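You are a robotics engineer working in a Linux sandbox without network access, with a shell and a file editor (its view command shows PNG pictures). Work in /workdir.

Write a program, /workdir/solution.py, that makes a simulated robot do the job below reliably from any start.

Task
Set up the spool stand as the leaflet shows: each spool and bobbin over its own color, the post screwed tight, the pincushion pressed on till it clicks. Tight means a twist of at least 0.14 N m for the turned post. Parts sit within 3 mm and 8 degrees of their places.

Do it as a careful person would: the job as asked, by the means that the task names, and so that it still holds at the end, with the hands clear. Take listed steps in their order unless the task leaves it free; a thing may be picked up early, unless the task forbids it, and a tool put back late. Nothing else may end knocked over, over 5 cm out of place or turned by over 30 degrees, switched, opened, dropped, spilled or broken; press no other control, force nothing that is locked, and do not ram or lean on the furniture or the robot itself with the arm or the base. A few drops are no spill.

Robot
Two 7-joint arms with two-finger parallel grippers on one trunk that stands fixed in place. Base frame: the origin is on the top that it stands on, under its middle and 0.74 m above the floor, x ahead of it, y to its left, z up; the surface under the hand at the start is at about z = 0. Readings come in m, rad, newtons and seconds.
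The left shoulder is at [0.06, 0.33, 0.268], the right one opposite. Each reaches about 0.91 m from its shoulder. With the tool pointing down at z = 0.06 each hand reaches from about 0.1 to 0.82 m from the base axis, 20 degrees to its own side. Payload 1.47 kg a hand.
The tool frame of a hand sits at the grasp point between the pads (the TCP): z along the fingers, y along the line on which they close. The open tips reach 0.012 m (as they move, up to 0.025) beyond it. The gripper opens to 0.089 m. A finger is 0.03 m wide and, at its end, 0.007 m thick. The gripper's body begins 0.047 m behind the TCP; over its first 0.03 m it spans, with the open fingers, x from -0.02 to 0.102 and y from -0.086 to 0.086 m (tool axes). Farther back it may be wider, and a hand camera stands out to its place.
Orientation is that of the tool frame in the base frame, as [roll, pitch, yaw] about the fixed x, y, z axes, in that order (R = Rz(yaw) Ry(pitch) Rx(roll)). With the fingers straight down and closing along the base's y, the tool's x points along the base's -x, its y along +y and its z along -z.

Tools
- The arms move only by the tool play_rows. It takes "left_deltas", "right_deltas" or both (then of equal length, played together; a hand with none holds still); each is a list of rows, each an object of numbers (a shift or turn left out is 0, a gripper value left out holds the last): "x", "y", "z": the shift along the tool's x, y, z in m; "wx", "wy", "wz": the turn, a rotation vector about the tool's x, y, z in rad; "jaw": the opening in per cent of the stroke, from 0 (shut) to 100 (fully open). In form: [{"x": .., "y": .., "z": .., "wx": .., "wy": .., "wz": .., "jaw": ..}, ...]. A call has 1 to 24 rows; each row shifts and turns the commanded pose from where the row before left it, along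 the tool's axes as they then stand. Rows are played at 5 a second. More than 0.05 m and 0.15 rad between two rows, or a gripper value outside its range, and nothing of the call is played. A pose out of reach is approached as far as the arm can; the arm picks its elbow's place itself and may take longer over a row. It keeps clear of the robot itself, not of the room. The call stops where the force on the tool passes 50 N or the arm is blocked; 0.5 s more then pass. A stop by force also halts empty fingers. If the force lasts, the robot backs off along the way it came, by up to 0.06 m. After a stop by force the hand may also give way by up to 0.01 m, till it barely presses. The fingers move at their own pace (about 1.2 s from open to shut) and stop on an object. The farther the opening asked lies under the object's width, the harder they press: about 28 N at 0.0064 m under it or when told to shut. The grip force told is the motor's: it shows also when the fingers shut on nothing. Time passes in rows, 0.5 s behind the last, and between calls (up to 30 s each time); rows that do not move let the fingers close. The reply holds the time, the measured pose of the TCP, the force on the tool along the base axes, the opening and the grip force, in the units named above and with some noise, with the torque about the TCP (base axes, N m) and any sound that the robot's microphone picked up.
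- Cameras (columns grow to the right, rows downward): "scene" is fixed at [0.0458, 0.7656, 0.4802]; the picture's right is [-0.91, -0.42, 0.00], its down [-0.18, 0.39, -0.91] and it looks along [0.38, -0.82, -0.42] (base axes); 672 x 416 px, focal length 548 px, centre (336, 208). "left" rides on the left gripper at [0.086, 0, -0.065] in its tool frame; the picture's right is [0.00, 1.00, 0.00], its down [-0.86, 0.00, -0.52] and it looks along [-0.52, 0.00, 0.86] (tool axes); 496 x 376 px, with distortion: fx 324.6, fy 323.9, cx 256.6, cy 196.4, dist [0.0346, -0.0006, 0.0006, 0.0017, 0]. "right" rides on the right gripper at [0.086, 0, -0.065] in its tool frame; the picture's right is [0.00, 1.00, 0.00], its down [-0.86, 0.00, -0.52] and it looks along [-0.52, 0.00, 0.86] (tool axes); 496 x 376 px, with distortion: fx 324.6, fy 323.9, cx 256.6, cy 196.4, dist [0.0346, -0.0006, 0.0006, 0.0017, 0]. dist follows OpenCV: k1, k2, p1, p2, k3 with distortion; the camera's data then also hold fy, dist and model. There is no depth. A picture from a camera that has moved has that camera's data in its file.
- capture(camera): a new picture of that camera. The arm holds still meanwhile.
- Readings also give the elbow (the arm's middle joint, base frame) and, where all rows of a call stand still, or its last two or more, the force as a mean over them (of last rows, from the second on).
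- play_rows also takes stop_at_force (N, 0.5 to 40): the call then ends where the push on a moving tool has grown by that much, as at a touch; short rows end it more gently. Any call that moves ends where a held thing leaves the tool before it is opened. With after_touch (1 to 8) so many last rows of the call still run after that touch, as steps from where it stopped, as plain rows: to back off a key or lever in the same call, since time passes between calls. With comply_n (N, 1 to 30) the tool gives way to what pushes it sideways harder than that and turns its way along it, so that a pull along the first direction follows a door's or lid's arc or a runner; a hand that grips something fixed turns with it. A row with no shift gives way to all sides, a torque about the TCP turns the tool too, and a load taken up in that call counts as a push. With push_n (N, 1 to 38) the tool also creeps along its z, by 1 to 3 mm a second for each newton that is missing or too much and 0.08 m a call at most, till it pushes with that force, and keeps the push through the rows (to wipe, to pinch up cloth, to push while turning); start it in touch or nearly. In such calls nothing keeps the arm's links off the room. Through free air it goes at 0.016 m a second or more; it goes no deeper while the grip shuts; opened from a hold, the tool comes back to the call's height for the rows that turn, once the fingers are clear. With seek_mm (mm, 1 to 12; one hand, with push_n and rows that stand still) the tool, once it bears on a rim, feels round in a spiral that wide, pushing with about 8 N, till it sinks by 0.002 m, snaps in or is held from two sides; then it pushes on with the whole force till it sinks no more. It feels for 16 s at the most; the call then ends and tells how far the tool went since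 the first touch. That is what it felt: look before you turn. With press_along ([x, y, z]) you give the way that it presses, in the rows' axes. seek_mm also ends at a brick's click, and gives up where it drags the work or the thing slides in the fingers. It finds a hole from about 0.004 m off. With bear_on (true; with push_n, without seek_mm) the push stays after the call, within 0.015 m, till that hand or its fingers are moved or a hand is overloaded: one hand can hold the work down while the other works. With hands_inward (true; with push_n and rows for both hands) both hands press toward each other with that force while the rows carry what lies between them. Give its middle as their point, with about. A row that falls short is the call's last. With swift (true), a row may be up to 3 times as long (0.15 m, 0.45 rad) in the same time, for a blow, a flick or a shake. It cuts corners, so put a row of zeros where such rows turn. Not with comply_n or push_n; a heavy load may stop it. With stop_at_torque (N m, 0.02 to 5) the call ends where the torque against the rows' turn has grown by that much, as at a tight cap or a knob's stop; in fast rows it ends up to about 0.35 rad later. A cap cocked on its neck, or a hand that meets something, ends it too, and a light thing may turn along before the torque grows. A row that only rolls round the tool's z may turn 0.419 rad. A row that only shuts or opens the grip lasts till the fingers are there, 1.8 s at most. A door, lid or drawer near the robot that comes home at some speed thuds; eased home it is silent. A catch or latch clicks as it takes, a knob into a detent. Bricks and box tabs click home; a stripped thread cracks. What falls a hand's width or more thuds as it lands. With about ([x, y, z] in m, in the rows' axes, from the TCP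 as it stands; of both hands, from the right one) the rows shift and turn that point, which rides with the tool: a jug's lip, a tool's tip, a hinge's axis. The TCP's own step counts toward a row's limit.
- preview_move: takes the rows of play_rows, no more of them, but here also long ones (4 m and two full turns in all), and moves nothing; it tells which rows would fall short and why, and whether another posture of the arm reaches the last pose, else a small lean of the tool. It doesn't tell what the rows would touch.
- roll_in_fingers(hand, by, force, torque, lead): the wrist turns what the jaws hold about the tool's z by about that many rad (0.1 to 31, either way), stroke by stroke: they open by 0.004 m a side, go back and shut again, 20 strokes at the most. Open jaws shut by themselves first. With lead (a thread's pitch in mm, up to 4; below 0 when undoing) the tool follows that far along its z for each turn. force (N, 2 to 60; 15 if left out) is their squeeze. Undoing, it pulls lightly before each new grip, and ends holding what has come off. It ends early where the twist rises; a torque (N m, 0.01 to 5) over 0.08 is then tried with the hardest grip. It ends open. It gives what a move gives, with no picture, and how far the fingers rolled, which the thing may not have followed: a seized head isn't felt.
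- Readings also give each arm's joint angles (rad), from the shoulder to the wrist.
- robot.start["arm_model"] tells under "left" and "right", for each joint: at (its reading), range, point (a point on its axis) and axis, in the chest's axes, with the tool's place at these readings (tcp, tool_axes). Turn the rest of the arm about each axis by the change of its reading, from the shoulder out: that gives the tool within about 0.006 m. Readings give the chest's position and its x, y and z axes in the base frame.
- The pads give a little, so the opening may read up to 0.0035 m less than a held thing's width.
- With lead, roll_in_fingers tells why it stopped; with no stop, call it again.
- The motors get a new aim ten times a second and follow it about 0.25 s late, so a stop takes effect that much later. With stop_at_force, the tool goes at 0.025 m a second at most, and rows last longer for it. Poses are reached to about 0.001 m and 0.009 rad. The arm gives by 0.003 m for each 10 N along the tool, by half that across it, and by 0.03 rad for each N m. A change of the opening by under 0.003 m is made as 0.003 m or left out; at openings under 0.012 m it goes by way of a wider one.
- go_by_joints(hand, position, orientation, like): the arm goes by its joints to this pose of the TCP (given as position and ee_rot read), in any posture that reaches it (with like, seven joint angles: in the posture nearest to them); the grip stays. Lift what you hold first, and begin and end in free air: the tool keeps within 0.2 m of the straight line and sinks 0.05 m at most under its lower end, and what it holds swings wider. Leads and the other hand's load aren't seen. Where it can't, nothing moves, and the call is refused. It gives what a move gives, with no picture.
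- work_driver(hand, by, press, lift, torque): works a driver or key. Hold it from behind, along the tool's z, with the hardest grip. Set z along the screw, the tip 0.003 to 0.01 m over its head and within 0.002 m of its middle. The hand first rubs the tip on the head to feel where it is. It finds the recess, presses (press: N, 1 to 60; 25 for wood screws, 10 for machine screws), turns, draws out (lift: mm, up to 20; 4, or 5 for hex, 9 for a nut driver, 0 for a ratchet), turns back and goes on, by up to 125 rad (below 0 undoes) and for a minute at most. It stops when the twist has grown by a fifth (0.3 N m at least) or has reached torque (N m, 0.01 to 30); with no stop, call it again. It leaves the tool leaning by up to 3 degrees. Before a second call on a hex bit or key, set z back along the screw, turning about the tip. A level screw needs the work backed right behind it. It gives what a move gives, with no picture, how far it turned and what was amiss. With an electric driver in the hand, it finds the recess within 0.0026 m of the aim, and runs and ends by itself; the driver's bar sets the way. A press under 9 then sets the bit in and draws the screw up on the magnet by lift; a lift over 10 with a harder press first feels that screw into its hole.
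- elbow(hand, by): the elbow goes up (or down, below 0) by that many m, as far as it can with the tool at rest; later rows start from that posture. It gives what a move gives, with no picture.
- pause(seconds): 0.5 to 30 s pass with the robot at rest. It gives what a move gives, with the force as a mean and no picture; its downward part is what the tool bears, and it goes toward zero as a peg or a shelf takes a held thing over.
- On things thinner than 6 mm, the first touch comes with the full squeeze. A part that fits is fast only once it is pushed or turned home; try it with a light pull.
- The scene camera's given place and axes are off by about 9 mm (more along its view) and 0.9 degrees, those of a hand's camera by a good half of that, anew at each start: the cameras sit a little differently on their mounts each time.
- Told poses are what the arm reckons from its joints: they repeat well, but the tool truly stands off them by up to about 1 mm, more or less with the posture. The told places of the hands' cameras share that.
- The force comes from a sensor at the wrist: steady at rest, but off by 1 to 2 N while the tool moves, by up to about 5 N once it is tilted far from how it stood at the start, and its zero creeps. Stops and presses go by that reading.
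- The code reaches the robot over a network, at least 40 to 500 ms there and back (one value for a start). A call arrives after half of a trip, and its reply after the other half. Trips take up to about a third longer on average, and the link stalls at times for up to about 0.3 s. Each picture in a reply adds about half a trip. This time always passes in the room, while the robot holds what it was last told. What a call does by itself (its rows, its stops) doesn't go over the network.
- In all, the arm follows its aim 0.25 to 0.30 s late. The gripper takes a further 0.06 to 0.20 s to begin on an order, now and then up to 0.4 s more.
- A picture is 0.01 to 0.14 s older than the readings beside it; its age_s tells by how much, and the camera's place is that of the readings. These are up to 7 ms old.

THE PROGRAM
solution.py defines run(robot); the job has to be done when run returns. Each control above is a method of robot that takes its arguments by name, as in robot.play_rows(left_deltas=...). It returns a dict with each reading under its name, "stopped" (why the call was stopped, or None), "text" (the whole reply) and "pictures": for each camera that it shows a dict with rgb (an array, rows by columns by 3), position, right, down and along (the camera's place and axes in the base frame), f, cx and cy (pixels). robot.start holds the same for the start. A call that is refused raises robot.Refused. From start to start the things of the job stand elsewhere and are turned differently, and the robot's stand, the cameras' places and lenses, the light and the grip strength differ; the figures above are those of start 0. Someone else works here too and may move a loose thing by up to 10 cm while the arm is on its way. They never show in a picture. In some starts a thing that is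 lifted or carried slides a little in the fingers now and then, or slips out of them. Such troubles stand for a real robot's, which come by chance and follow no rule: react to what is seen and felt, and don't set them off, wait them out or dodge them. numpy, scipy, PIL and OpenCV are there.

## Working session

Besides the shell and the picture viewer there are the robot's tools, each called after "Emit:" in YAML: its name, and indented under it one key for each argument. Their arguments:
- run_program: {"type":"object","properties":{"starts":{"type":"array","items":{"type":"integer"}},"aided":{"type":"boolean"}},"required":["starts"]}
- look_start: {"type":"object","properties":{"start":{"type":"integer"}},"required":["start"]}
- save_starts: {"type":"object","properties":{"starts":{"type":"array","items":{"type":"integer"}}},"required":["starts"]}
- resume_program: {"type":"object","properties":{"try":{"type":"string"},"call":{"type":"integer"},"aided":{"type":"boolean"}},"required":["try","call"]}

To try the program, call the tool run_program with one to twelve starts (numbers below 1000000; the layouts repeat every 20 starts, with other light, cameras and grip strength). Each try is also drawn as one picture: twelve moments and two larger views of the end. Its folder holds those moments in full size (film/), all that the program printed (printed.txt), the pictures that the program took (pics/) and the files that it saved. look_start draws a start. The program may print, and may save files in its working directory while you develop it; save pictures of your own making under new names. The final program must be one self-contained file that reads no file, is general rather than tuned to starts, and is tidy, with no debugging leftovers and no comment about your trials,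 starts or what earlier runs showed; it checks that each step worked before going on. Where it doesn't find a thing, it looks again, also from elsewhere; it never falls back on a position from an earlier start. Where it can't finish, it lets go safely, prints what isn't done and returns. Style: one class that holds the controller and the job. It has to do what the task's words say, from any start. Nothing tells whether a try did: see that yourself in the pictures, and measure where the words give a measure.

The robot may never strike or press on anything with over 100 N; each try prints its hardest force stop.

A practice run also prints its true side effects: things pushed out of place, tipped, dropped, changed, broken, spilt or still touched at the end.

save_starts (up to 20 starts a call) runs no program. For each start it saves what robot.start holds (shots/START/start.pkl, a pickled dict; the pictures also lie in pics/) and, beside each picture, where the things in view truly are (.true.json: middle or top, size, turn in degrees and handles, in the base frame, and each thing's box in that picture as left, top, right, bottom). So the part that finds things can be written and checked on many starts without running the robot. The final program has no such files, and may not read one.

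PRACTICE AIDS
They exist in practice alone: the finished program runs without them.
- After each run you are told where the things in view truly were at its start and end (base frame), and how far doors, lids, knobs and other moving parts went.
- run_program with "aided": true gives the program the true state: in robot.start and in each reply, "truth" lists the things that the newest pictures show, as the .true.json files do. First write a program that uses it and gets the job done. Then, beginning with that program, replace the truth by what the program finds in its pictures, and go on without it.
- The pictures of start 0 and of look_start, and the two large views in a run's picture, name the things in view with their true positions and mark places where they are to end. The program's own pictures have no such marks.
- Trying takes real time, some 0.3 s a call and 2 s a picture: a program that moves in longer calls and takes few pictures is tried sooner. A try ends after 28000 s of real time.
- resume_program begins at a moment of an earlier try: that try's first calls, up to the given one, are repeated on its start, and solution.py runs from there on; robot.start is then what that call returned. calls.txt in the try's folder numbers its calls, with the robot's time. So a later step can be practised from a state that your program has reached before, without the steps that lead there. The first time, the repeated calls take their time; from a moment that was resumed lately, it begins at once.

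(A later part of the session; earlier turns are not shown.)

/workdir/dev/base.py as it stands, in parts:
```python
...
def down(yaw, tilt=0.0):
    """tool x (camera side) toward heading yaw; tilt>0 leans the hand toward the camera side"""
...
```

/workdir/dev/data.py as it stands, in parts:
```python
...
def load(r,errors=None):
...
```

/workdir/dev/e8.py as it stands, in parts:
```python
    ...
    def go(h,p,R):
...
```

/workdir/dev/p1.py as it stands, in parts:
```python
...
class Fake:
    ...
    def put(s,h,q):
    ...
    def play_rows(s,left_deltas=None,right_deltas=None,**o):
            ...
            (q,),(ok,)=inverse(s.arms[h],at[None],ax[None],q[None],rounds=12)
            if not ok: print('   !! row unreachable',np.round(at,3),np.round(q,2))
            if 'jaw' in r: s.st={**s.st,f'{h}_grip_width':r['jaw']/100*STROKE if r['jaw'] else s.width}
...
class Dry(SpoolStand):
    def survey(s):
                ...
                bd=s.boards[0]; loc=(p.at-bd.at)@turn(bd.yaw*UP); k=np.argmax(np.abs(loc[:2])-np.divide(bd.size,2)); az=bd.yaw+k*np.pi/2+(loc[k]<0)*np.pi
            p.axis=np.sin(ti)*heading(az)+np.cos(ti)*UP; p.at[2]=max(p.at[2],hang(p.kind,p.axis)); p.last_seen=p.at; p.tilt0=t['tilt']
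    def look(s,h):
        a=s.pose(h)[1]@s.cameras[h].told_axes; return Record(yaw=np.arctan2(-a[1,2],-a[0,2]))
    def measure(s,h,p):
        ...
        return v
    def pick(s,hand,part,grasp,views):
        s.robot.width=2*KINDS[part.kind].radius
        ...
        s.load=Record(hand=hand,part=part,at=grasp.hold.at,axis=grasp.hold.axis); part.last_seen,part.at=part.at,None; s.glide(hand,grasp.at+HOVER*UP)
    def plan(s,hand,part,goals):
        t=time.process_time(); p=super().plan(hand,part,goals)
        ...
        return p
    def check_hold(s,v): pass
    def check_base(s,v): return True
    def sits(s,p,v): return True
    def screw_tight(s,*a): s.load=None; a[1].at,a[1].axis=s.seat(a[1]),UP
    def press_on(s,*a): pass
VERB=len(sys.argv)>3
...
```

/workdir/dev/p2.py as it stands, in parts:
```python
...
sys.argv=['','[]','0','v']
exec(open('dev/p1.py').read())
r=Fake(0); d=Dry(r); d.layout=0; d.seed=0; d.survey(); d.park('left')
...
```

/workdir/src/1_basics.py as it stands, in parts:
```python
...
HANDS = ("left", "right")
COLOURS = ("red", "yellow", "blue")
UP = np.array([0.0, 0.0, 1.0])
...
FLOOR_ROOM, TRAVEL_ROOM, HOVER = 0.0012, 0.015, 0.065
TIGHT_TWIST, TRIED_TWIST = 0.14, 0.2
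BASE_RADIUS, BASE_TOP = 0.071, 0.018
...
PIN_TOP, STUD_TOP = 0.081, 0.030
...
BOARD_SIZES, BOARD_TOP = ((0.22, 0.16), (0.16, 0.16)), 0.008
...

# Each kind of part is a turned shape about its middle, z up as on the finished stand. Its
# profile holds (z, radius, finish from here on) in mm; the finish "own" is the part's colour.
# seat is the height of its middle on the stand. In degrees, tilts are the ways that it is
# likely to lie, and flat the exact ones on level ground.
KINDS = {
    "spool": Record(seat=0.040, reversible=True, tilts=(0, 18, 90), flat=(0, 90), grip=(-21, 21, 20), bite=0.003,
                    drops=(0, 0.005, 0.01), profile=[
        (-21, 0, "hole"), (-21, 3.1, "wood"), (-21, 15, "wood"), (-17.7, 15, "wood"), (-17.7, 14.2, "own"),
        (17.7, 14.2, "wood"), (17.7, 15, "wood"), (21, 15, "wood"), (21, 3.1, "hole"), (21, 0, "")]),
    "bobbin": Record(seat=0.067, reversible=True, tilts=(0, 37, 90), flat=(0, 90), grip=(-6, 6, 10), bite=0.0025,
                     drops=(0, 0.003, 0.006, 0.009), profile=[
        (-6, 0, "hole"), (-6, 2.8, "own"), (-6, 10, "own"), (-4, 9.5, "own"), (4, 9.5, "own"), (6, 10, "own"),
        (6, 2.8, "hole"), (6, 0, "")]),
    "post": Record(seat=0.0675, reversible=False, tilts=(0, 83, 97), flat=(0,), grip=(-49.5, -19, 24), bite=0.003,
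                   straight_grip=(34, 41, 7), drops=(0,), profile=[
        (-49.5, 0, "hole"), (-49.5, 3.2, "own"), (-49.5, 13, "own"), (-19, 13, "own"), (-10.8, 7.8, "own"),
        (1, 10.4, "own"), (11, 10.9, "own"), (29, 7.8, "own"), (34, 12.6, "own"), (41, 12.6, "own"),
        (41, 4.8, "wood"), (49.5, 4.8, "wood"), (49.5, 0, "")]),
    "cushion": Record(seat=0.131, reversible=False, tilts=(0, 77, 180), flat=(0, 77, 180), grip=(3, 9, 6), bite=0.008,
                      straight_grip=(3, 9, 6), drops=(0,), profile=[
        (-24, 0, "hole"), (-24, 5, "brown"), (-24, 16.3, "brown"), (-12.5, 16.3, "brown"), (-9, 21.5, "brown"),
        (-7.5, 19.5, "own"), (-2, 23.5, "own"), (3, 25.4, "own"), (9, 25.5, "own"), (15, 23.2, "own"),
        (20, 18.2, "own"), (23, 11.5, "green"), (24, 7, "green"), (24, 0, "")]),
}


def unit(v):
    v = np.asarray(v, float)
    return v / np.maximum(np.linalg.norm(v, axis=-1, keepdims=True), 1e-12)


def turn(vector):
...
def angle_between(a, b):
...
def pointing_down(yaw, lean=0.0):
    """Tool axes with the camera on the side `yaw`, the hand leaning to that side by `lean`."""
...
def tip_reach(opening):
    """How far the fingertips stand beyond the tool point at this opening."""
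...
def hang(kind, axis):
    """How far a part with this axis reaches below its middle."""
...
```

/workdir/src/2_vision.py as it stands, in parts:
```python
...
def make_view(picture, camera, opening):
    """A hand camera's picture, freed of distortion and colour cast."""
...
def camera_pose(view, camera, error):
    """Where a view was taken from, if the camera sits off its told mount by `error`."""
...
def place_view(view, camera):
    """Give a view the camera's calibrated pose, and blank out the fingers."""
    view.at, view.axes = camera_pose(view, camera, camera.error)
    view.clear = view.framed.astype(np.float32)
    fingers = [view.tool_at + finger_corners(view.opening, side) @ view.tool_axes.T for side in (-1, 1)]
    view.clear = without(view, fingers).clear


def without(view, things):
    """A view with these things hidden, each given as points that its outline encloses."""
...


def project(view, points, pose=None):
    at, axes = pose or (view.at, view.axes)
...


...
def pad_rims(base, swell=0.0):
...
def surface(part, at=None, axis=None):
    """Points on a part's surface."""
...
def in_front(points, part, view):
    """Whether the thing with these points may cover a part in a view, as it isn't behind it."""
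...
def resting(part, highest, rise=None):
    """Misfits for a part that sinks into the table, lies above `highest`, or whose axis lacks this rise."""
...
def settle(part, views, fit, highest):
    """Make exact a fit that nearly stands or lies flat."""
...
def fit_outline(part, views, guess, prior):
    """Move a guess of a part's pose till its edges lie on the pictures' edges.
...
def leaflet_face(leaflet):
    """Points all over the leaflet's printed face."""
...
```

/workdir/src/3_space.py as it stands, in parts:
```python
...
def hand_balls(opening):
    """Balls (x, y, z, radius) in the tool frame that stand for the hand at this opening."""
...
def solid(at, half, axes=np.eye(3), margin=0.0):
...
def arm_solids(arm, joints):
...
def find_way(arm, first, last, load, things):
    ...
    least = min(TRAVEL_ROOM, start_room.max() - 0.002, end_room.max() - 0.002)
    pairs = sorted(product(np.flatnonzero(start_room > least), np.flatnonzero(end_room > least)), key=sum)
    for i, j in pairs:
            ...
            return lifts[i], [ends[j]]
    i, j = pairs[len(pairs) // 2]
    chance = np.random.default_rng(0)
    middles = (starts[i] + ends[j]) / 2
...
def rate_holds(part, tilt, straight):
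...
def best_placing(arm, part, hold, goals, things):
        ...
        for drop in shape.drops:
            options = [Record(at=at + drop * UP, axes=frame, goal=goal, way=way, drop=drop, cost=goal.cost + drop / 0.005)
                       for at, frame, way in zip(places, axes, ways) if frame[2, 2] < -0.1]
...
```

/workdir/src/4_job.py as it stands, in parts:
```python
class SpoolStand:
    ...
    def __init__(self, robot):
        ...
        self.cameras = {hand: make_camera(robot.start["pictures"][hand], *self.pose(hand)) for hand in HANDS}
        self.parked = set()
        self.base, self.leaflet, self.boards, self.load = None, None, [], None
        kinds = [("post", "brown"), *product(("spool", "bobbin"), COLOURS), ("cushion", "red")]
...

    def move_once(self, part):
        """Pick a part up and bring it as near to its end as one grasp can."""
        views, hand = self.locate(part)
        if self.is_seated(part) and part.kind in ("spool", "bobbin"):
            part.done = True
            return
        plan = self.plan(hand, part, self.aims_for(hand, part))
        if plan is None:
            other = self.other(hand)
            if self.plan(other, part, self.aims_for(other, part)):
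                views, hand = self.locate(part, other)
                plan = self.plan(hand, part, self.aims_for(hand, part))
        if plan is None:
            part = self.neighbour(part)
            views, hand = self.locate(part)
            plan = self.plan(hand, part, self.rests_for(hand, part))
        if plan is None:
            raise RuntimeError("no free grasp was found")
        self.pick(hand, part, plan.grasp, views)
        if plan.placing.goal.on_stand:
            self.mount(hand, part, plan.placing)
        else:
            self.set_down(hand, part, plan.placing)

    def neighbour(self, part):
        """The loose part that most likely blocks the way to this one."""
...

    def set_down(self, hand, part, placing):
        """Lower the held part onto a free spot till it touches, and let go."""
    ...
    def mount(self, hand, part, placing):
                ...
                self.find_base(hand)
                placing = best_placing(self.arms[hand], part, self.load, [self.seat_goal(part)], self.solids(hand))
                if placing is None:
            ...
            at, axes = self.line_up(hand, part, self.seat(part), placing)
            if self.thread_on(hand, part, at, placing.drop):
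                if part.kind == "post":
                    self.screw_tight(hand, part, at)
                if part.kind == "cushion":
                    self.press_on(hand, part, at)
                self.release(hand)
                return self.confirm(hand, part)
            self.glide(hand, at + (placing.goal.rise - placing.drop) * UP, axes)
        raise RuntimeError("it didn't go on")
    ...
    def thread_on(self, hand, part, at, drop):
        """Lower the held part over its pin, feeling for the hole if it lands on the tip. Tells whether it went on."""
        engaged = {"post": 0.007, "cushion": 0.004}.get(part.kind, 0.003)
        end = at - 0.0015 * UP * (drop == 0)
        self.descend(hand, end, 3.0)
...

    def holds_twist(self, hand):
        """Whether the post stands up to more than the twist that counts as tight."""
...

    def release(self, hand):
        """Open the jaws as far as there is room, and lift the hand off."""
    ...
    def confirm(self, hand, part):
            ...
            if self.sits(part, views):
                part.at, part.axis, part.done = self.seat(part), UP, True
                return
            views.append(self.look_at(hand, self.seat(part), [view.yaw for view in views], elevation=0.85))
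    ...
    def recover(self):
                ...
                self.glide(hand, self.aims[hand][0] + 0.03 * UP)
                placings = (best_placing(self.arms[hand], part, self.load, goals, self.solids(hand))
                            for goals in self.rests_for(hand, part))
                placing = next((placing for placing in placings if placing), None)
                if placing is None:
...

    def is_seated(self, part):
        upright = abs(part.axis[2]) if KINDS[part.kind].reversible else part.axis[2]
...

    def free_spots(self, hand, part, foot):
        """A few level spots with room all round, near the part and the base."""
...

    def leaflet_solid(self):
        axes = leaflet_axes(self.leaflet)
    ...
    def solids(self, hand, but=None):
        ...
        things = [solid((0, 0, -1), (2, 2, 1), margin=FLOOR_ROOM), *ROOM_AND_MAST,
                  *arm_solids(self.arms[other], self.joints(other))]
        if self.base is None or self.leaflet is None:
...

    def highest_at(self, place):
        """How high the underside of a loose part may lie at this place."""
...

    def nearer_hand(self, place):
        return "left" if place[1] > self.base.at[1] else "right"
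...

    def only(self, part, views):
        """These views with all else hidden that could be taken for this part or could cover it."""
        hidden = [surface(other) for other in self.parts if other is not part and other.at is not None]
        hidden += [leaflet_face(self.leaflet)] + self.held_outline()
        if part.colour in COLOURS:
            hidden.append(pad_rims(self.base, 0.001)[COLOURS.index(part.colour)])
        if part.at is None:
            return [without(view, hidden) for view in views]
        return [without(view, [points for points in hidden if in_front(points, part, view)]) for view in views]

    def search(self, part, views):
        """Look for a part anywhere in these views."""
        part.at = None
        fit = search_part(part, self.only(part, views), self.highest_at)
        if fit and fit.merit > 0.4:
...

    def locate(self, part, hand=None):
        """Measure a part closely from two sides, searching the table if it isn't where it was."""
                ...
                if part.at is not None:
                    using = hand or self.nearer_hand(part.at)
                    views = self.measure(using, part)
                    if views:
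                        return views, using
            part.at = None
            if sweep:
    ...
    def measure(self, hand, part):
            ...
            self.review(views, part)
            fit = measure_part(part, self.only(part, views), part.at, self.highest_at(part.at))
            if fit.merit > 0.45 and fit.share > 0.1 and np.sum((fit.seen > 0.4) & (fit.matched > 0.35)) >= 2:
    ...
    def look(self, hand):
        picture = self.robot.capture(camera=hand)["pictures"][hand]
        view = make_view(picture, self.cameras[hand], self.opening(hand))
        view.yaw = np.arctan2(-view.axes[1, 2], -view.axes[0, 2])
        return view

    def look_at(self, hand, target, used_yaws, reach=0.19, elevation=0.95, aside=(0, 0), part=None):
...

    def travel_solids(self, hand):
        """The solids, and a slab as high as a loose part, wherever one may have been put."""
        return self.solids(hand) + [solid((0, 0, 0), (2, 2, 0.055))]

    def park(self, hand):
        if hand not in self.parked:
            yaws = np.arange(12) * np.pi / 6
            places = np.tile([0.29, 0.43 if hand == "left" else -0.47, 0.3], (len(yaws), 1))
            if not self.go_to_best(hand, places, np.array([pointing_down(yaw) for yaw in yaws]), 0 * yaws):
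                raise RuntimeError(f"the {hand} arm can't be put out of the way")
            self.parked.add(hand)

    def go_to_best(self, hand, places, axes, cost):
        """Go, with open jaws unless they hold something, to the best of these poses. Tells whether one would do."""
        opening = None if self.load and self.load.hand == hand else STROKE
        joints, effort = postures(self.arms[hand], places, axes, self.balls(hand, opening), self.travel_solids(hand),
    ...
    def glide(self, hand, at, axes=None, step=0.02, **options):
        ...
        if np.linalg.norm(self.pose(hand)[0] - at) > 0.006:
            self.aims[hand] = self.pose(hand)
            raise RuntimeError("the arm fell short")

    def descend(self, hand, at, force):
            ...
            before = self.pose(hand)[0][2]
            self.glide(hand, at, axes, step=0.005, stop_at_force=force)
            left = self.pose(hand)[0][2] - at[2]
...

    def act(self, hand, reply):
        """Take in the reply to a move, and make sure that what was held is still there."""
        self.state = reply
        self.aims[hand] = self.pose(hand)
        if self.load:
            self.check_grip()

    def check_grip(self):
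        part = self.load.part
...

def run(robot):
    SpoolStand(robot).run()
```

```bash
cd /workdir && python - <<'E'
import re
def sub(path, old, new, count=1):
    s=open(path).read(); assert old in s, old; open(path,'w').write(s.replace(old,new,count))
def between(path, first, last, new):
    s=open(path).read(); i=s.index(first); j=s.index(last,i); open(path,'w').write(s[:i]+new+s[j:])
B,V,S,J='src/1_basics.py','src/2_vision.py','src/3_space.py','src/4_job.py'
sub(B,'2.93','2.97')
sub(B,'''# seat is the height of its middle on the stand. In degrees, tilts are the ways that it is
# likely to lie, and flat the exact ones on level ground.
''','''# seat is the height of its middle on the stand. In degrees, tilts are the ways that it is
# likely to lie, and flat the exact ones on level ground. A grip is (from z, to z, the length
# wanted between the pads) in mm, bite how far inside the pads' edge that must be, and drops
# are the heights from which the part may be let go.
''')
between(V,'def without(','def project(','''def without(view, things, spared=()):
    """A view with these things hidden, save where spared ones are. Each is given as points that its outline encloses."""
    hidden = np.zeros_like(view.clear)
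    for value, group in ((1.0, things), (0.0, spared)):
        for points in group:
            points = points[(points - view.at) @ view.axes[:, 2] > 0.01]
            if len(points) >= 3:
                outline = cv2.convexHull(np.clip(project(view, points), -4000, 4000).astype(np.int32))
                cv2.fillConvexPoly(hidden, outline, value)
                cv2.polylines(hidden, [outline], True, value, 4 if value else 10)
    return Record(**{**vars(view), "clear": view.clear * (1 - hidden)})


''')
sub(V,'''    view.at, view.axes = camera_pose(view, camera, camera.error)
''','''    view.at, view.axes = camera_pose(view, camera, camera.error)
    view.yaw = np.arctan2(-view.axes[1, 2], -view.axes[0, 2])
''')
sub(S,'''    i, j = pairs[len(pairs) // 2]
''','''    i, j = pairs[len(pairs) // 2]
''')
sub(S,'np.flatnonzero(start_room > least), np.flatnonzero(end_room > least)','np.flatnonzero(start_room >= least), np.flatnonzero(end_room >= least)')

sub(J,'''        self.parked = set()
''','''        self.parking, self.parked, self.clicked = {}, set(), False
''')
between(J,'    def move_once(','    def neighbour(','''    def move_once(self, part):
        """Pick a part up and bring it as near to its end as one grasp can."""
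        views = self.locate(part)
        started = self.is_started(part)
        if started and part.kind in ("spool", "bobbin"):
            part.done = True
            return
        plan = self.plan(part, (None, *KINDS[part.kind].rests))
        if plan is None:
            part = self.neighbour(part)
            views = self.locate(part)
            plan = self.plan(part, KINDS[part.kind].rests)
        if plan is None:
            raise RuntimeError("no free grasp was found")
        self.grip(plan.hand, part, plan.grasp, views)
        if started and plan.placing.goal.on_stand:
            self.fasten(plan.hand, part)
            return
        self.glide(plan.hand, self.aims[plan.hand][0] + HOVER * UP)
        (self.mount if plan.placing.goal.on_stand else self.set_down)(plan.hand, part, plan.placing)

''')
between(J,'    def pick(','    def set_down(','''    def grip(self, hand, part, grasp, views):
        """Hover over a part, make sure that it is still there, go down and grip it."""
        self.park(self.other(hand))
        self.travel(hand, grasp.at + HOVER * UP, grasp.axes, grasp.joints, grasp.opening)
        view = self.look(hand)
        self.review([view], part)
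        views, highest = self.only(part, views + [view]), self.highest_at(part, part.at)
        fit = settle(part, views, fit_outline(part, views, part, resting(part, highest)), highest)
        if not self.shows(part, views[-1]) or np.linalg.norm(fit.at - part.at) > 0.004:
            raise RuntimeError("it has been moved")
        part.at, part.axis = fit.at, fit.axis * np.sign(fit.axis @ part.axis)
        at, axes = tool_poses(grasp.hold.at, grasp.hold.axis, part.at, grasp.side * part.axis, grasp.axes[:, 1])
        if column_room(hand_balls(grasp.opening), at[None], axes[None], HOVER, self.solids(hand, part))[0] < -0.002:
            raise RuntimeError("something is in the way of the fingers")
        self.glide(hand, at + (HOVER - 0.01) * UP, axes)
        if self.descend(hand, at, 4.0) > 0.0025:
            raise RuntimeError("the fingers met something")
        self.set_jaws(hand, 0.0)
        if not -0.0045 < self.opening(hand) - 2 * KINDS[part.kind].radius < 0.003:
            self.set_jaws(hand, grasp.opening)
            raise RuntimeError("the fingers didn't shut on it")
        now, axes = self.pose(hand)
        self.load = Record(hand=hand, part=part, at=(part.at - now) @ axes * [1, 0, 1], axis=grasp.hold.axis)
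        part.last_seen, part.at = part.at, None

''')
sub(J,'''            if self.thread_on(hand, part, at, placing.drop):
                if part.kind == "post":
                    self.screw_tight(hand, part, at)
                if part.kind == "cushion":
                    self.press_on(hand, part, at)
                self.release(hand)
                return self.confirm(hand, part)
''','''            if self.thread_on(hand, part, at, placing.drop):
                return self.fasten(hand, part)
''')
sub(J,'''        engaged = {"post": 0.007, "cushion": 0.004}.get(part.kind, 0.003)
        end =''','''        engaged, end = KINDS[part.kind].engaged,''')
between(J,'    def screw_tight(','    def holds_twist(','''    def fasten(self, hand, part):
        """Screw or press home a part that has been put on, let go of it, and see that it sits."""
        if part.kind == "post":
            self.screw_tight(hand, part)
        if part.kind == "cushion":
            self.press_on(hand)
        self.release(hand)
        self.confirm(hand, part)
        if part.kind == "cushion" and not self.clicked:
            self.press_from_above(hand, part)
            self.confirm(hand, part)
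        part.done = True

    def screw_tight(self, hand, part):
        """Turn the post down its thread till the twist has risen, and try that twist by a last small turn."""
        self.play(hand, [{}] * 5, push_n=5)
        (now, axes), hold = self.pose(hand), self.load
        self.load, part.at, part.axis = None, self.seat(part), UP
        if abs(hold.at[0]) > 0.001 or angle_between(axes[:, 2], -UP) > 0.025:
            self.set_jaws(hand, 2 * KINDS["post"].radius + 0.008)
            self.glide(hand, np.append((now + axes @ hold.at)[:2], now[2]), pointing_down(np.arctan2(axes[1, 0], axes[0, 0])))
        for _ in range(4):
            self.act(hand, self.robot.roll_in_fingers(hand=hand, by=25, force=20, torque=TRIED_TWIST, lead=1.0))
            if "twist" in (self.state["stopped"] or "") and self.holds_twist(hand):
                return
        raise RuntimeError("it didn't get tight")

''')
between(J,'    def press_on(','    def release(','''    def press_on(self, hand):
        """Press straight down, harder and harder, till the pincushion clicks."""
        for push in (24, 31, 38):
            if not self.clicked:
                self.play(hand, [{}] * 8, push_n=push, press_along=(-self.aims[hand][1][2]).tolist())

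    def press_from_above(self, hand, part):
        """Press the pincushion with the shut fingertips, in case it slid in the grip before it could click."""
        yaws, top = np.arange(12) * np.pi / 6, self.seat(part) + (KINDS[part.kind].half + tip_reach(0.0)) * UP
        if not self.go_to_best(hand, np.tile(top + 0.04 * UP, (12, 1)), np.array([pointing_down(yaw) for yaw in yaws]), 0 * yaws):
            raise RuntimeError("it can't be reached from above")
        self.set_jaws(hand, 0.0)
        self.descend(hand, top, 3.0)
        self.press_on(hand)
        self.glide(hand, top + HOVER * UP)

''')
sub(J,'''                part.at, part.axis, part.done = self.seat(part), UP, True
''','''                part.at, part.axis = self.seat(part), UP
''')
sub(J,'''                placings = (best_placing(self.arms[hand], part, self.load, goals, self.solids(hand))
                            for goals in self.rests_for(hand, part))
''','''                placings = (best_placing(self.arms[hand], part, self.load, self.goals(hand, part, rest), self.solids(hand))
                            for rest in KINDS[part.kind].rests)
''')
between(J,'    def is_seated(','    def free_spots(','''    def is_started(self, part):
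        """Whether a part has been put on its pin, the stud or the tenon."""
        off, upright = part.at - self.seat(part), abs(part.axis[2]) if KINDS[part.kind].reversible else part.axis[2]
        return np.linalg.norm(off[:2]) < 0.004 and abs(off[2]) < KINDS[part.kind].engaged and upright > 0.98

    def goals(self, hand, part, rest):
        """A part's seat if `rest` is None, else free spots for it to rest on at that tilt in degrees."""
        shape = KINDS[part.kind]
        if rest is None:
            tip = {"post": STUD_TOP, "cushion": KINDS["post"].seat + KINDS["post"].half}.get(part.kind, PIN_TOP)
            return [Record(at=self.seat(part), tilt=0.0, rise=tip + 0.02 - shape.seat + shape.half, on_stand=True)]
        tilt, foot = np.radians(rest), max(shape.radius, shape.half) if rest else shape.r[2] + 0.003
        return [Record(at=spot + hang(part.kind, [0, 0, np.cos(tilt)]) * UP, tilt=tilt, rise=0.05, on_stand=False)
                for spot in self.free_spots(hand, part, foot)]

''')
sub(J,'[self.seat_goal(part)]','self.goals(hand, part, None)')
sub(S,'cost=goal.cost + drop / 0.005','cost=drop / 0.005')
between(J,'    def plan(','    def leaflet_solid(','''    def plan(self, part, rests):
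        """The best hand, grasp and placing for the first of these ends that can be reached, or None."""
        for rest in rests:
            plans = [plan for plan in (self.plan_for(hand, part, self.goals(hand, part, rest)) for hand in HANDS) if plan]
            if plans:
                return min(plans, key=lambda plan: plan.cost + 0.4 * (plan.hand in self.parked))
        return None

    def plan_for(self, hand, part, goals):
        """This hand's best grasp and placing for one of these goals, or None."""
        arm, things = self.arms[hand], self.solids(hand, part)
        straight = bool(goals) and goals[0].on_stand and part.kind in ("post", "cushion")
        if not goals or straight and part.axis[2] < 0.98:
            return None
        holds, placings, plans = rate_holds(part, goals[0].tilt, straight), {}, []
        for spare, risk in ((0.013, 0.0), (0.007, 0.8)):
            for grasp in grasp_options(arm, part, holds, spare, things):
                key = (*grasp.hold.at, *grasp.hold.axis)
                if key not in placings and len(placings) < (6 if plans else 25):
                    placings[key] = best_placing(arm, part, grasp.hold, goals, things)
                if placings.get(key):
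                    plans.append(Record(hand=hand, grasp=grasp, placing=placings[key],
                                        cost=grasp.cost + placings[key].cost + risk))
            if plans:
                return min(plans, key=lambda plan: plan.cost)
        return None

''')
sub(J,'*arm_solids(self.arms[other], self.joints(other))]','*arm_solids(self.arms[other], self.parking.get(other, self.joints(other)))]')
between(J,'    def highest_at(','    def nearer_hand(','''    def highest_at(self, part, place):
        """How high the underside of a part may lie at this place."""
        if np.linalg.norm((place - self.base.at)[:2]) > BASE_RADIUS + 0.01:
            return BOARD_TOP
        return KINDS[part.kind].seat - KINDS[part.kind].half + 0.012

''')
between(J,'    def only(','    def search(','''    def only(self, part, views):
        """These views with all else hidden that could be taken for this part or could cover it."""
        things = [(surface(other), other.colour) for other in self.parts if other is not part and other.at is not None]
        things += [(pad, colour) for pad, colour in zip(pad_rims(self.base, 0.001), COLOURS)]
        if part.at is None:
            hidden = [points for points, _ in things] + [leaflet_face(self.leaflet)] + self.held_outline()
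            return [without(view, hidden) for view in views]
        alike = [points for points, colour in things if colour == part.colour] + [leaflet_face(self.leaflet)]
        return [without(without(view, alike, [surface(part)]),
                        [points for points, _ in things if in_front(points, part, view)] + self.held_outline())
                for view in views]

''')
sub(J,'self.only(part, views), self.highest_at)','self.only(part, views), lambda place: self.highest_at(part, place))')
sub(J,'part.at, self.highest_at(part.at))','part.at, self.highest_at(part, part.at))')
sub(J,'def locate(self, part, hand=None):','def locate(self, part):')
sub(J,'''                    using = hand or self.nearer_hand(part.at)
                    views = self.measure(using, part)
                    if views:
                        return views, using
''','''                    views = self.measure(self.nearer_hand(part.at), part)
                    if views:
                        return views
''')
sub(J,'''        view = make_view(picture, self.cameras[hand], self.opening(hand))
        view.yaw = np.arctan2(-view.axes[1, 2], -view.axes[0, 2])
        return view
''','''        return make_view(picture, self.cameras[hand], self.opening(hand))
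''')
between(J,'    def travel_solids(','    def go_to_best(','''    def travel_solids(self, hand):
        """The solids, the other arm as it stands, and a slab as high as a loose part, wherever one may have been put."""
        other = self.other(hand)
        return self.solids(hand) + arm_solids(self.arms[other], self.joints(other)) + [solid((0, 0, 0), (2, 2, 0.055))]

    def park(self, hand):
        if hand not in self.parked:
            yaws = np.arange(12) * np.pi / 6
            places = np.tile([0.33, 0.46 if hand == "left" else -0.5, 0.36], (len(yaws), 1))
            if not self.go_to_best(hand, places, np.array([pointing_down(yaw) for yaw in yaws]), 0 * yaws):
                raise RuntimeError(f"the {hand} arm can't be put out of the way")
            self.parking[hand] = self.joints(hand)
            self.parked.add(hand)

''')
sub(J,'self.glide(hand, at, axes, step=0.005, stop_at_force=force)','self.glide(hand, at, axes, step=0.002, stop_at_force=force)')
between(J,'    def act(','\n\ndef run(robot)','''    def act(self, hand, reply):
        """Take in the reply to a move, and make sure that what was held is still there."""
        self.state = reply
        self.aims[hand] = self.pose(hand)
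        if self.load and self.opening(self.load.hand) < 0.006:
            self.load.part.last_seen, self.load = self.pose(self.load.hand)[0] * [1, 1, 0], None
            raise RuntimeError("it has slipped out of the fingers")
''')
sub(J,'''        self.aims[hand] = self.pose(hand)
        if self.load and''','''        self.aims[hand] = self.pose(hand)
        self.clicked = self.clicked or "snap" in reply["text"] or "click" in reply["text"]
        if self.load and''')
sub(J,'''        engaged, end = KINDS[part.kind].engaged,''','''        self.clicked = False
        engaged, end = KINDS[part.kind].engaged,''')
between(B,'KINDS = {','\n\ndef unit','''KINDS = {
    "spool": Record(
        seat=0.040, engaged=0.003, reversible=True, tilts=(0, 18, 90), flat=(0, 90), rests=(0, 90),
        grip=(-21, 21, 20), bite=0.003, drops=(0, 0.005, 0.01), profile=[
            (-21, 0, "hole"), (-21, 3.1, "wood"), (-21, 15, "wood"), (-17.7, 15, "wood"), (-17.7, 14.2, "own"),
            (17.7, 14.2, "wood"), (17.7, 15, "wood"), (21, 15, "wood"), (21, 3.1, "hole"), (21, 0, "")]),
    "bobbin": Record(
        seat=0.067, engaged=0.003, reversible=True, tilts=(0, 37, 90), flat=(0, 90), rests=(0, 90),
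        grip=(-6, 6, 10), bite=0.0025, drops=(0, 0.003, 0.006, 0.009), profile=[
            (-6, 0, "hole"), (-6, 2.8, "own"), (-6, 10, "own"), (-4, 9.5, "own"), (4, 9.5, "own"), (6, 10, "own"),
            (6, 2.8, "hole"), (6, 0, "")]),
    "post": Record(
        seat=0.0675, engaged=0.007, reversible=False, tilts=(0, 83, 97), flat=(0,), rests=(0, 90),
        grip=(-49.5, -19, 24), straight_grip=(34, 41, 7), bite=0.003, drops=(0,), profile=[
            (-49.5, 0, "hole"), (-49.5, 3.2, "own"), (-49.5, 13, "own"), (-19, 13, "own"), (-10.8, 7.8, "own"),
            (1, 10.4, "own"), (11, 10.9, "own"), (29, 7.8, "own"), (34, 12.6, "own"), (41, 12.6, "own"),
            (41, 4.8, "wood"), (49.5, 4.8, "wood"), (49.5, 0, "")]),
    "cushion": Record(
        seat=0.131, engaged=0.004, reversible=False, tilts=(0, 77, 180), flat=(0, 77, 180), rests=(0, 77, 95),
        grip=(3, 9, 6), straight_grip=(3, 9, 6), bite=0.008, drops=(0,), profile=[
            (-24, 0, "hole"), (-24, 5, "brown"), (-24, 16.3, "brown"), (-12.5, 16.3, "brown"), (-9, 21.5, "brown"),
            (-7.5, 19.5, "own"), (-2, 23.5, "own"), (3, 25.4, "own"), (9, 25.5, "own"), (15, 23.2, "own"),
            (20, 18.2, "own"), (23, 11.5, "green"), (24, 7, "green"), (24, 0, "")]),
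}
''')
between(B,'# Each kind of part','KINDS = {','''# Each kind of part is a turned shape about its middle, z up as on the finished stand.
#   profile: (z, radius, finish from here on) in mm; the finish "own" is the part's colour.
#   seat: the height of its middle on the stand; engaged: up to how far above that it is on its pin.
#   tilts, flat, rests: in degrees, how it is likely to lie, lies on level ground, and may be put down.
#   grip: (from z, to z, the length wanted between the pads) in mm; bite: how far inside their edge.
#   drops: the heights above its end at which it may be let go.
''')
# dry run
P='dev/p1.py'
between(P,'    def pick(','    def check_hold','''    def grip(s,hand,part,grasp,views):
        s.robot.width=2*KINDS[part.kind].radius; s.park(s.other(hand))
        s.travel(hand,grasp.at+HOVER*UP,grasp.axes,grasp.joints,grasp.opening); s.glide(hand,grasp.at); s.set_jaws(hand,0)
        s.load=Record(hand=hand,part=part,at=grasp.hold.at,axis=grasp.hold.axis); part.last_seen,part.at=part.at,None
    def plan(s,part,goals):
        t=time.process_time(); p=super().plan(part,goals); ac=lambda x: np.degrees(np.arccos(np.clip(x,-1,1)))
        if VERB or p is None or p.cost>3 or (part.kind in('spool','bobbin') and not p.placing.goal.on_stand) or part.kind=='cushion' and not p.placing.goal.on_stand:
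            print('  ',part.name.ljust(13),'tilt %3.0f'%ac(part.axis[2]),'NONE' if p is None else p.hand[0]+' cost %.1f+%.1f lean %2.0f->%2.0f open %.0f hold %s drop %.0f %s'%(p.grasp.cost,p.placing.cost,ac(-p.grasp.axes[2,2]),ac(-p.placing.axes[2,2]),p.grasp.opening*1e3,np.round(p.grasp.hold.at[::2]*1e3),p.placing.drop*1e3,'seat' if p.placing.goal.on_stand else 'rest %s %.0f'%(np.round(p.placing.goal.at,2),np.degrees(p.placing.goal.tilt))),'%.0fs'%(time.process_time()-t))
        return p
''')
sub(P,"p.last_seen=p.at; p.tilt0=t['tilt']","p.last_seen=p.at\n        s.park('right'); s.park('left')")
sub(P,"if not ok: print(","if not ok and VERB: print(")
E
(timeout 560 python dev/p1.py "range(0,10)" 0 | grep -v "in place\|is set up" > v/o1.txt &  timeout 560 python dev/p1.py "range(10,20)" 0 | grep -v "in place\|is set up" > v/o2.txt; wait) ; cat v/o1.txt v/o2.txt
```

```text
== layout 0
   post          tilt  94 r cost 3.1+0.4 lean 26->68 open 39 hold [29.  7.] drop 0 rest [ 0.37 -0.17  0.06] 0 1s
The yellow bobbin: there is no free way for the arm
   calls 177 time 36
== layout 1
   post          tilt  90 r cost 3.0+0.5 lean 23->68 open 39 hold [29.  7.] drop 0 rest [ 0.34 -0.25  0.06] 0 2s
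   blue bobbin   tilt  90 l cost 5.4+1.1 lean 60->30 open 33 hold [-9. 23.] drop 3 seat 2s
   calls 163 time 36
== layout 2
   calls 165 time 37
== layout 3
   post          tilt  90 r cost 2.7+1.2 lean 27->68 open 39 hold [29.  6.] drop 0 rest [ 0.42 -0.14  0.05] 0 2s
   calls 162 time 38
== layout 4
   post          tilt  85 r cost 3.7+0.3 lean 29->60 open 39 hold [30.  6.] drop 0 rest [ 0.33 -0.16  0.06] 0 2s
   pincushion    tilt 180 r cost 2.0+0.1 lean 60->43 open 64 hold [ 2. 10.] drop 0 rest [ 0.37 -0.34  0.02] 77 3s
   pincushion    tilt  77 r cost 1.9+0.3 lean 17->60 open 64 hold [-5. 15.] drop 0 rest [ 0.37 -0.32  0.02] 0 2s
   calls 200 time 45
== layout 5
   post          tilt  84 r cost 4.4+0.1 lean 62->23 open 39 hold [-22.  -8.] drop 0 rest [ 0.36 -0.36  0.05] 0 1s
   pincushion    tilt 180 r cost 2.0+0.1 lean 60->43 open 64 hold [ 2. 10.] drop 0 rest [ 0.34 -0.42  0.02] 77 3s
   pincushion    tilt  77 r cost 2.0+0.4 lean 17->60 open 64 hold [-5. 15.] drop 0 rest [ 0.36 -0.41  0.02] 0 1s
   calls 207 time 40
== layout 6
   blue bobbin   tilt  90 l cost 1.2+0.1 lean 15-> 0 open 33 hold [-0. 22.] drop 0 rest [0.36 0.12 0.02] 90 6s
   blue bobbin   tilt  90 r cost 6.0+0.5 lean 60->30 open 33 hold [-9. 25.] drop 0 seat 1s
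Not done: post, pincushion.
   calls 275 time 74
== layout 7
   blue bobbin   tilt  38 l cost 2.8+1.1 lean 31-> 8 open 33 hold [ 9. 20.] drop 3 seat 3s
   calls 171 time 41
== layout 8
   post          tilt  90 r cost 3.8+0.1 lean 60->30 open 39 hold [-23.  -8.] drop 0 rest [ 0.36 -0.41  0.05] 0 1s
The post: the arm fell short
The post: the arm fell short
The post: there is no free way for the arm
The post: there is no free way for the arm
The post: there is no free way for the arm
The post: there is no free way for the arm
The post: there is no free way for the arm
The post: there is no free way for the arm
The post: there is no free way for the arm
The post: there is no free way for the arm
The red spool: there is no free way for the arm
The red spool: there is no free way for the arm
The red spool: there is no free way for the arm
The red spool: there is no free way for the arm
The red spool: there is no free way for the arm
The red spool: there is no free way for the arm
The red spool: there is no free way for the arm
The red spool: there is no free way for the arm
The red spool: there is no free way for the arm
The yellow spool: there is no free way for the arm
The yellow spool: there is no free way for the arm
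The yellow spool: there is no free way for the arm
The yellow spool: there is no free way for the arm
The yellow spool: there is no free way for the arm
The yellow spool: there is no free way for the arm
The yellow spool: there is no free way for the arm
The yellow spool: there is no free way for the arm
The yellow spool: there is no free way for the arm
The blue spool: there is no free way for the arm
The blue spool: there is no free way for the arm
The blue spool: there is no free way for the arm
The blue spool: there is no free way for the arm
The blue spool: there is no free way for the arm
The blue spool: there is no free way for the arm
The blue spool: there is no free way for the arm
The blue spool: there is no free way for the arm
The blue spool: there is no free way for the arm
Stopping: there is no free way for the arm
While withdrawing: there is no free way for the arm
Not done: post, red spool, yellow spool, blue spool, red bobbin, yellow bobbin, blue bobbin, pincushion.
   calls 17 time 24
== layout 9
   post          tilt  90 r cost 2.8+0.9 lean 22->68 open 39 hold [29.  7.] drop 0 rest [ 0.34 -0.42  0.05] 0 1s
   red bobbin    tilt  90 l cost 1.1+0.1 lean 15-> 0 open 33 hold [-0. 22.] drop 0 rest [0.32 0.06 0.02] 90 5s
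   red bobbin    tilt  90 r cost 5.8+0.4 lean 60->30 open 33 hold [-9. 25.] drop 0 seat 1s
   calls 186 time 48
== layout 10
   post          tilt  90 r cost 2.7+0.4 lean 23->68 open 39 hold [29.  7.] drop 0 rest [ 0.33 -0.2   0.06] 0 1s
   yellow bobbin tilt  90 l cost 4.7+0.0 lean 27->23 open 27 hold [ 9. 23.] drop 0 rest [0.31 0.16 0.02] 90 5s
   yellow bobbin tilt  90 l cost 4.7+2.1 lean  8->82 open 33 hold [-6. 22.] drop 6 seat 1s
   blue bobbin   tilt  40 l cost 3.3+0.5 lean 10->38 open 33 hold [12. 22.] drop 0 seat 3s
   pincushion    tilt  77 r cost 1.2+0.0 lean 47->30 open 64 hold [-0. 17.] drop 0 rest [ 0.32 -0.17  0.03] 0 2s
   calls 200 time 43
== layout 11
   post          tilt  94 r cost 2.4+0.6 lean 30->68 open 39 hold [29.  6.] drop 0 rest [ 0.38 -0.42  0.05] 0 1s
   blue bobbin   tilt  90 NONE 7s
The blue bobbin: no free grasp was found
   blue bobbin   tilt  90 NONE 8s
The blue bobbin: no free grasp was found
   blue bobbin   tilt  90 NONE 7s
The blue bobbin: no free grasp was found
   blue bobbin   tilt  90 NONE 7s
The blue bobbin: no free grasp was found
   blue bobbin   tilt  90 NONE 7s
The blue bobbin: no free grasp was found
   blue bobbin   tilt  90 NONE 7s
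The blue bobbin: no free grasp was found
   blue bobbin   tilt  90 NONE 7s
The blue bobbin: no free grasp was found
   blue bobbin   tilt  90 NONE 7s
The blue bobbin: no free grasp was found
   blue bobbin   tilt  90 NONE 7s
The blue bobbin: no free grasp was found
   pincushion    tilt   0 r cost 0.3+0.1 lean 15->15 open 64 hold [ 2. 18.] drop 0 rest [ 0.32 -0.38  0.03] 0 4s
Not done: blue bobbin.
   calls 184 time 111
== layout 12
   calls 0 time 0
== layout 13
   pincushion    tilt  76 r cost 1.0+0.3 lean 38->38 open 64 hold [-4. 17.] drop 0 rest [ 0.33 -0.2   0.03] 0 2s
   calls 174 time 43
== layout 14
   post          tilt  90 l cost 3.2+1.6 lean 23->68 open 39 hold [29.  7.] drop 0 rest [ 0.24 -0.29  0.06] 0 1s
   calls 173 time 46
== layout 15
   post          tilt  90 l cost 4.3+0.6 lean 30->60 open 39 hold [30.  8.] drop 0 rest [ 0.34 -0.23  0.06] 0 1s
   pincushion    tilt  75 r cost 1.2+0.1 lean 38->38 open 64 hold [ 4. 17.] drop 0 rest [ 0.22 -0.07  0.02] 0 2s
   calls 193 time 50
== layout 16
   post          tilt  94 l cost 2.9+0.9 lean 27->68 open 39 hold [29.  7.] drop 0 rest [ 0.25 -0.25  0.06] 0 2s
   yellow spool  tilt  90 l cost 3.9+1.0 lean 45->45 open 43 hold [ 3. 28.] drop 0 seat 3s
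   calls 168 time 44
== layout 17
   calls 0 time 0
== layout 18
   post          tilt  91 r cost 3.1+0.4 lean 23->68 open 39 hold [29.  7.] drop 0 rest [ 0.33 -0.11  0.06] 0 2s
The blue bobbin: there is no free way for the arm
The blue bobbin: there is no free way for the arm
The blue bobbin: there is no free way for the arm
The blue bobbin: there is no free way for the arm
The blue bobbin: there is no free way for the arm
The blue bobbin: there is no free way for the arm
The blue bobbin: there is no free way for the arm
The blue bobbin: there is no free way for the arm
The blue bobbin: there is no free way for the arm
   pincushion    tilt 180 r cost 2.0+0.1 lean 60->43 open 64 hold [ 2. 10.] drop 0 rest [ 0.36 -0.28  0.02] 77 3s
   pincushion    tilt  77 l cost 1.5+0.3 lean 32->45 open 64 hold [-4. 16.] drop 0 rest [ 0.36 -0.26  0.02] 0 2s
Not done: blue bobbin.
   calls 222 time 95
== layout 19
   post          tilt  90 r cost 2.8+0.5 lean 23->68 open 39 hold [29.  7.] drop 0 rest [ 0.34 -0.42  0.05] 0 1s
   yellow bobbin tilt  90 l cost 1.6+0.1 lean 15-> 0 open 33 hold [-0. 22.] drop 0 rest [0.27 0.1  0.02] 90 5s
   yellow bobbin tilt  90 r cost 4.7+2.3 lean  7->82 open 33 hold [-6. 22.] drop 6 seat 1s
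   calls 187 time 47Traceback (most recent call last):
  File "/workdir/dev/p1.py", line 57, in <module>
    try: d.run()
         ~~~~~^^
  File "src/4_job.py", line 21, in run
    self.survey()
    ~~~~~~~~~~~^^
  File "/workdir/dev/p1.py", line 28, in survey
    t=T[{'post':'turned post','cushion':'tomato pincushion','spool':p.colour+' quilting spool','bobbin':p.name}[p.kind]]; ti=np.radians(t['tilt']); p.at=np.array(t['centre'])
      ~^^^^^^^^^^^^^^^^^^^^^^^^^^^^^^^^^^^^^^^^^^^^^^^^^^^^^^^^^^^^^^^^^^^^^^^^^^^^^^^^^^^^^^^^^^^^^^^^^^^^^^^^^^^^^^^^^
KeyError: 'turned post'
Traceback (most recent call last):
  File "/workdir/dev/p1.py", line 57, in <module>
    try: d.run()
         ~~~~~^^
  File "src/4_job.py", line 21, in run
    self.survey()
    ~~~~~~~~~~~^^
  File "/workdir/dev/p1.py", line 28, in survey
    t=T[{'post':'turned post','cushion':'tomato pincushion','spool':p.colour+' quilting spool','bobbin':p.name}[p.kind]]; ti=np.radians(t['tilt']); p.at=np.array(t['centre'])
      ~^^^^^^^^^^^^^^^^^^^^^^^^^^^^^^^^^^^^^^^^^^^^^^^^^^^^^^^^^^^^^^^^^^^^^^^^^^^^^^^^^^^^^^^^^^^^^^^^^^^^^^^^^^^^^^^^^
KeyError: 'blue bobbin'
```

```bash
cd /workdir && grep -A12 "^== 6 \|^== 11 \|^== 18 \|^== 8 " v/truth.txt | grep "==\|base\|post\|blue bobbin\|leaflet\|board"; timeout 100 python dev/p1.py [6] 0 v | head -12
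```

```text
== 6 [0.4546, 0.2939, 0.2929] [0.4447, -0.1279, 0.2514] [-0.0134  0.7186  0.4392]
   spool stand base       0.329 -0.062 0.041 | 0.142 0.142 0.081 | 167 0
   blue bobbin            0.426 0.165 0.01 | 0.02 0.02 0.012 | -89 90
   turned post            0.307 -0.288 0.021 | 0.028 0.027 0.099 | -128 90
   spool stand leaflet    0.597 0.066 0.133 | 0.42 0.193 0.265 | -84 0
   pincushion board       0.334 -0.256 0.004 | 0.16 0.16 0.008 | -90 0
   quilting thread board  0.33 0.16 0.004 | 0.22 0.16 0.008 | -90 0
== 8 [0.3565, 0.1618, 0.3557] [0.4614, -0.1675, 0.2731] [0.0677 0.6728 0.3826]
   spool stand base       0.306 -0.094 0.041 | 0.142 0.142 0.081 | -86 0
   blue bobbin            0.201 0.068 0.014 | 0.02 0.02 0.012 | 15 0
   turned post            0.268 -0.361 0.021 | 0.028 0.027 0.099 | -120 90
   spool stand leaflet    0.524 -0.071 0.133 | 0.42 0.193 0.265 | -91 0
   pincushion board       0.288 -0.315 0.004 | 0.16 0.16 0.008 | -78 0
   quilting thread board  0.28 0.11 0.004 | 0.22 0.16 0.008 | -90 0
== 11 [0.4626, -0.0012, 0.2618] [0.2361, -0.6898, 0.2726] [-0.2346  0.1618  0.8339]
   spool stand base       0.248 -0.165 0.041 | 0.142 0.142 0.081 | 101 0
   blue bobbin            0.256 -0.066 0.01 | 0.02 0.02 0.012 | -177 90
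   turned post            0.273 -0.427 0.02 | 0.028 0.027 0.099 | 38 94
   spool stand leaflet    0.537 -0.107 0.133 | 0.42 0.193 0.265 | -89 0
   quilting thread board  0.28 0.06 0.004 | 0.22 0.16 0.008 | -90 0
   pincushion board       0.267 -0.361 0.004 | 0.16 0.16 0.008 | -83 0
== 18 [0.4972, 0.3803, 0.2507] [0.3866, -0.0616, 0.335] [-0.288   1.0948  0.4441]
   spool stand base       0.317 0.036 0.041 | 0.142 0.142 0.081 | 164 0
   blue bobbin            0.248 0.324 0.011 | 0.02 0.02 0.012 | -133 41
   turned post            0.32 -0.085 0.021 | 0.028 0.027 0.099 | 116 91
   quilting thread board  0.34 0.267 0.004 | 0.22 0.16 0.008 | -84 0
   spool stand leaflet    0.562 0.057 0.133 | 0.42 0.193 0.265 | -87 0
   pincushion board       0.33 -0.15 0.004 | 0.16 0.16 0.008 | -90 0
== layout 6
   post          tilt  90 r cost 0.3+0.1 lean  0-> 0 open 39 hold [-34.  22.] drop 0 rest [ 0.36 -0.4   0.01] 90 3s
   post          tilt  90 r cost 0.1+0.1 lean  0-> 0 open 39 hold [-34.  22.] drop 0 rest [ 0.36 -0.4   0.01] 90 2s
   post          tilt  90 r cost 0.1+0.1 lean  0-> 0 open 39 hold [-34.  22.] drop 0 rest [ 0.36 -0.4   0.01] 90 2s
   post          tilt  90 r cost 0.1+0.1 lean  0-> 0 open 39 hold [-34.  22.] drop 0 rest [ 0.36 -0.4   0.01] 90 2s
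   post          tilt  90 r cost 0.1+0.1 lean  0-> 0 open 39 hold [-34.  22.] drop 0 rest [ 0.36 -0.4   0.01] 90 2s
   post          tilt  90 r cost 0.1+0.1 lean  0-> 0 open 39 hold [-34.  22.] drop 0 rest [ 0.36 -0.4   0.01] 90 2s
   post          tilt  90 r cost 0.1+0.1 lean  0-> 0 open 39 hold [-34.  22.] drop 0 rest [ 0.36 -0.4   0.01] 90 2s
   post          tilt  90 r cost 0.1+0.1 lean  0-> 0 open 39 hold [-34.  22.] drop 0 rest [ 0.36 -0.4   0.01] 90 2s
   post          tilt  90 r cost 0.1+0.1 lean  0-> 0 open 39 hold [-34.  22.] drop 0 rest [ 0.36 -0.4   0.01] 90 2s
   red spool     tilt   0 l cost 0.1+0.3 lean  0-> 0 open 43 hold [-0. 22.] drop 0 seat 6s
The red spool is in place.
```

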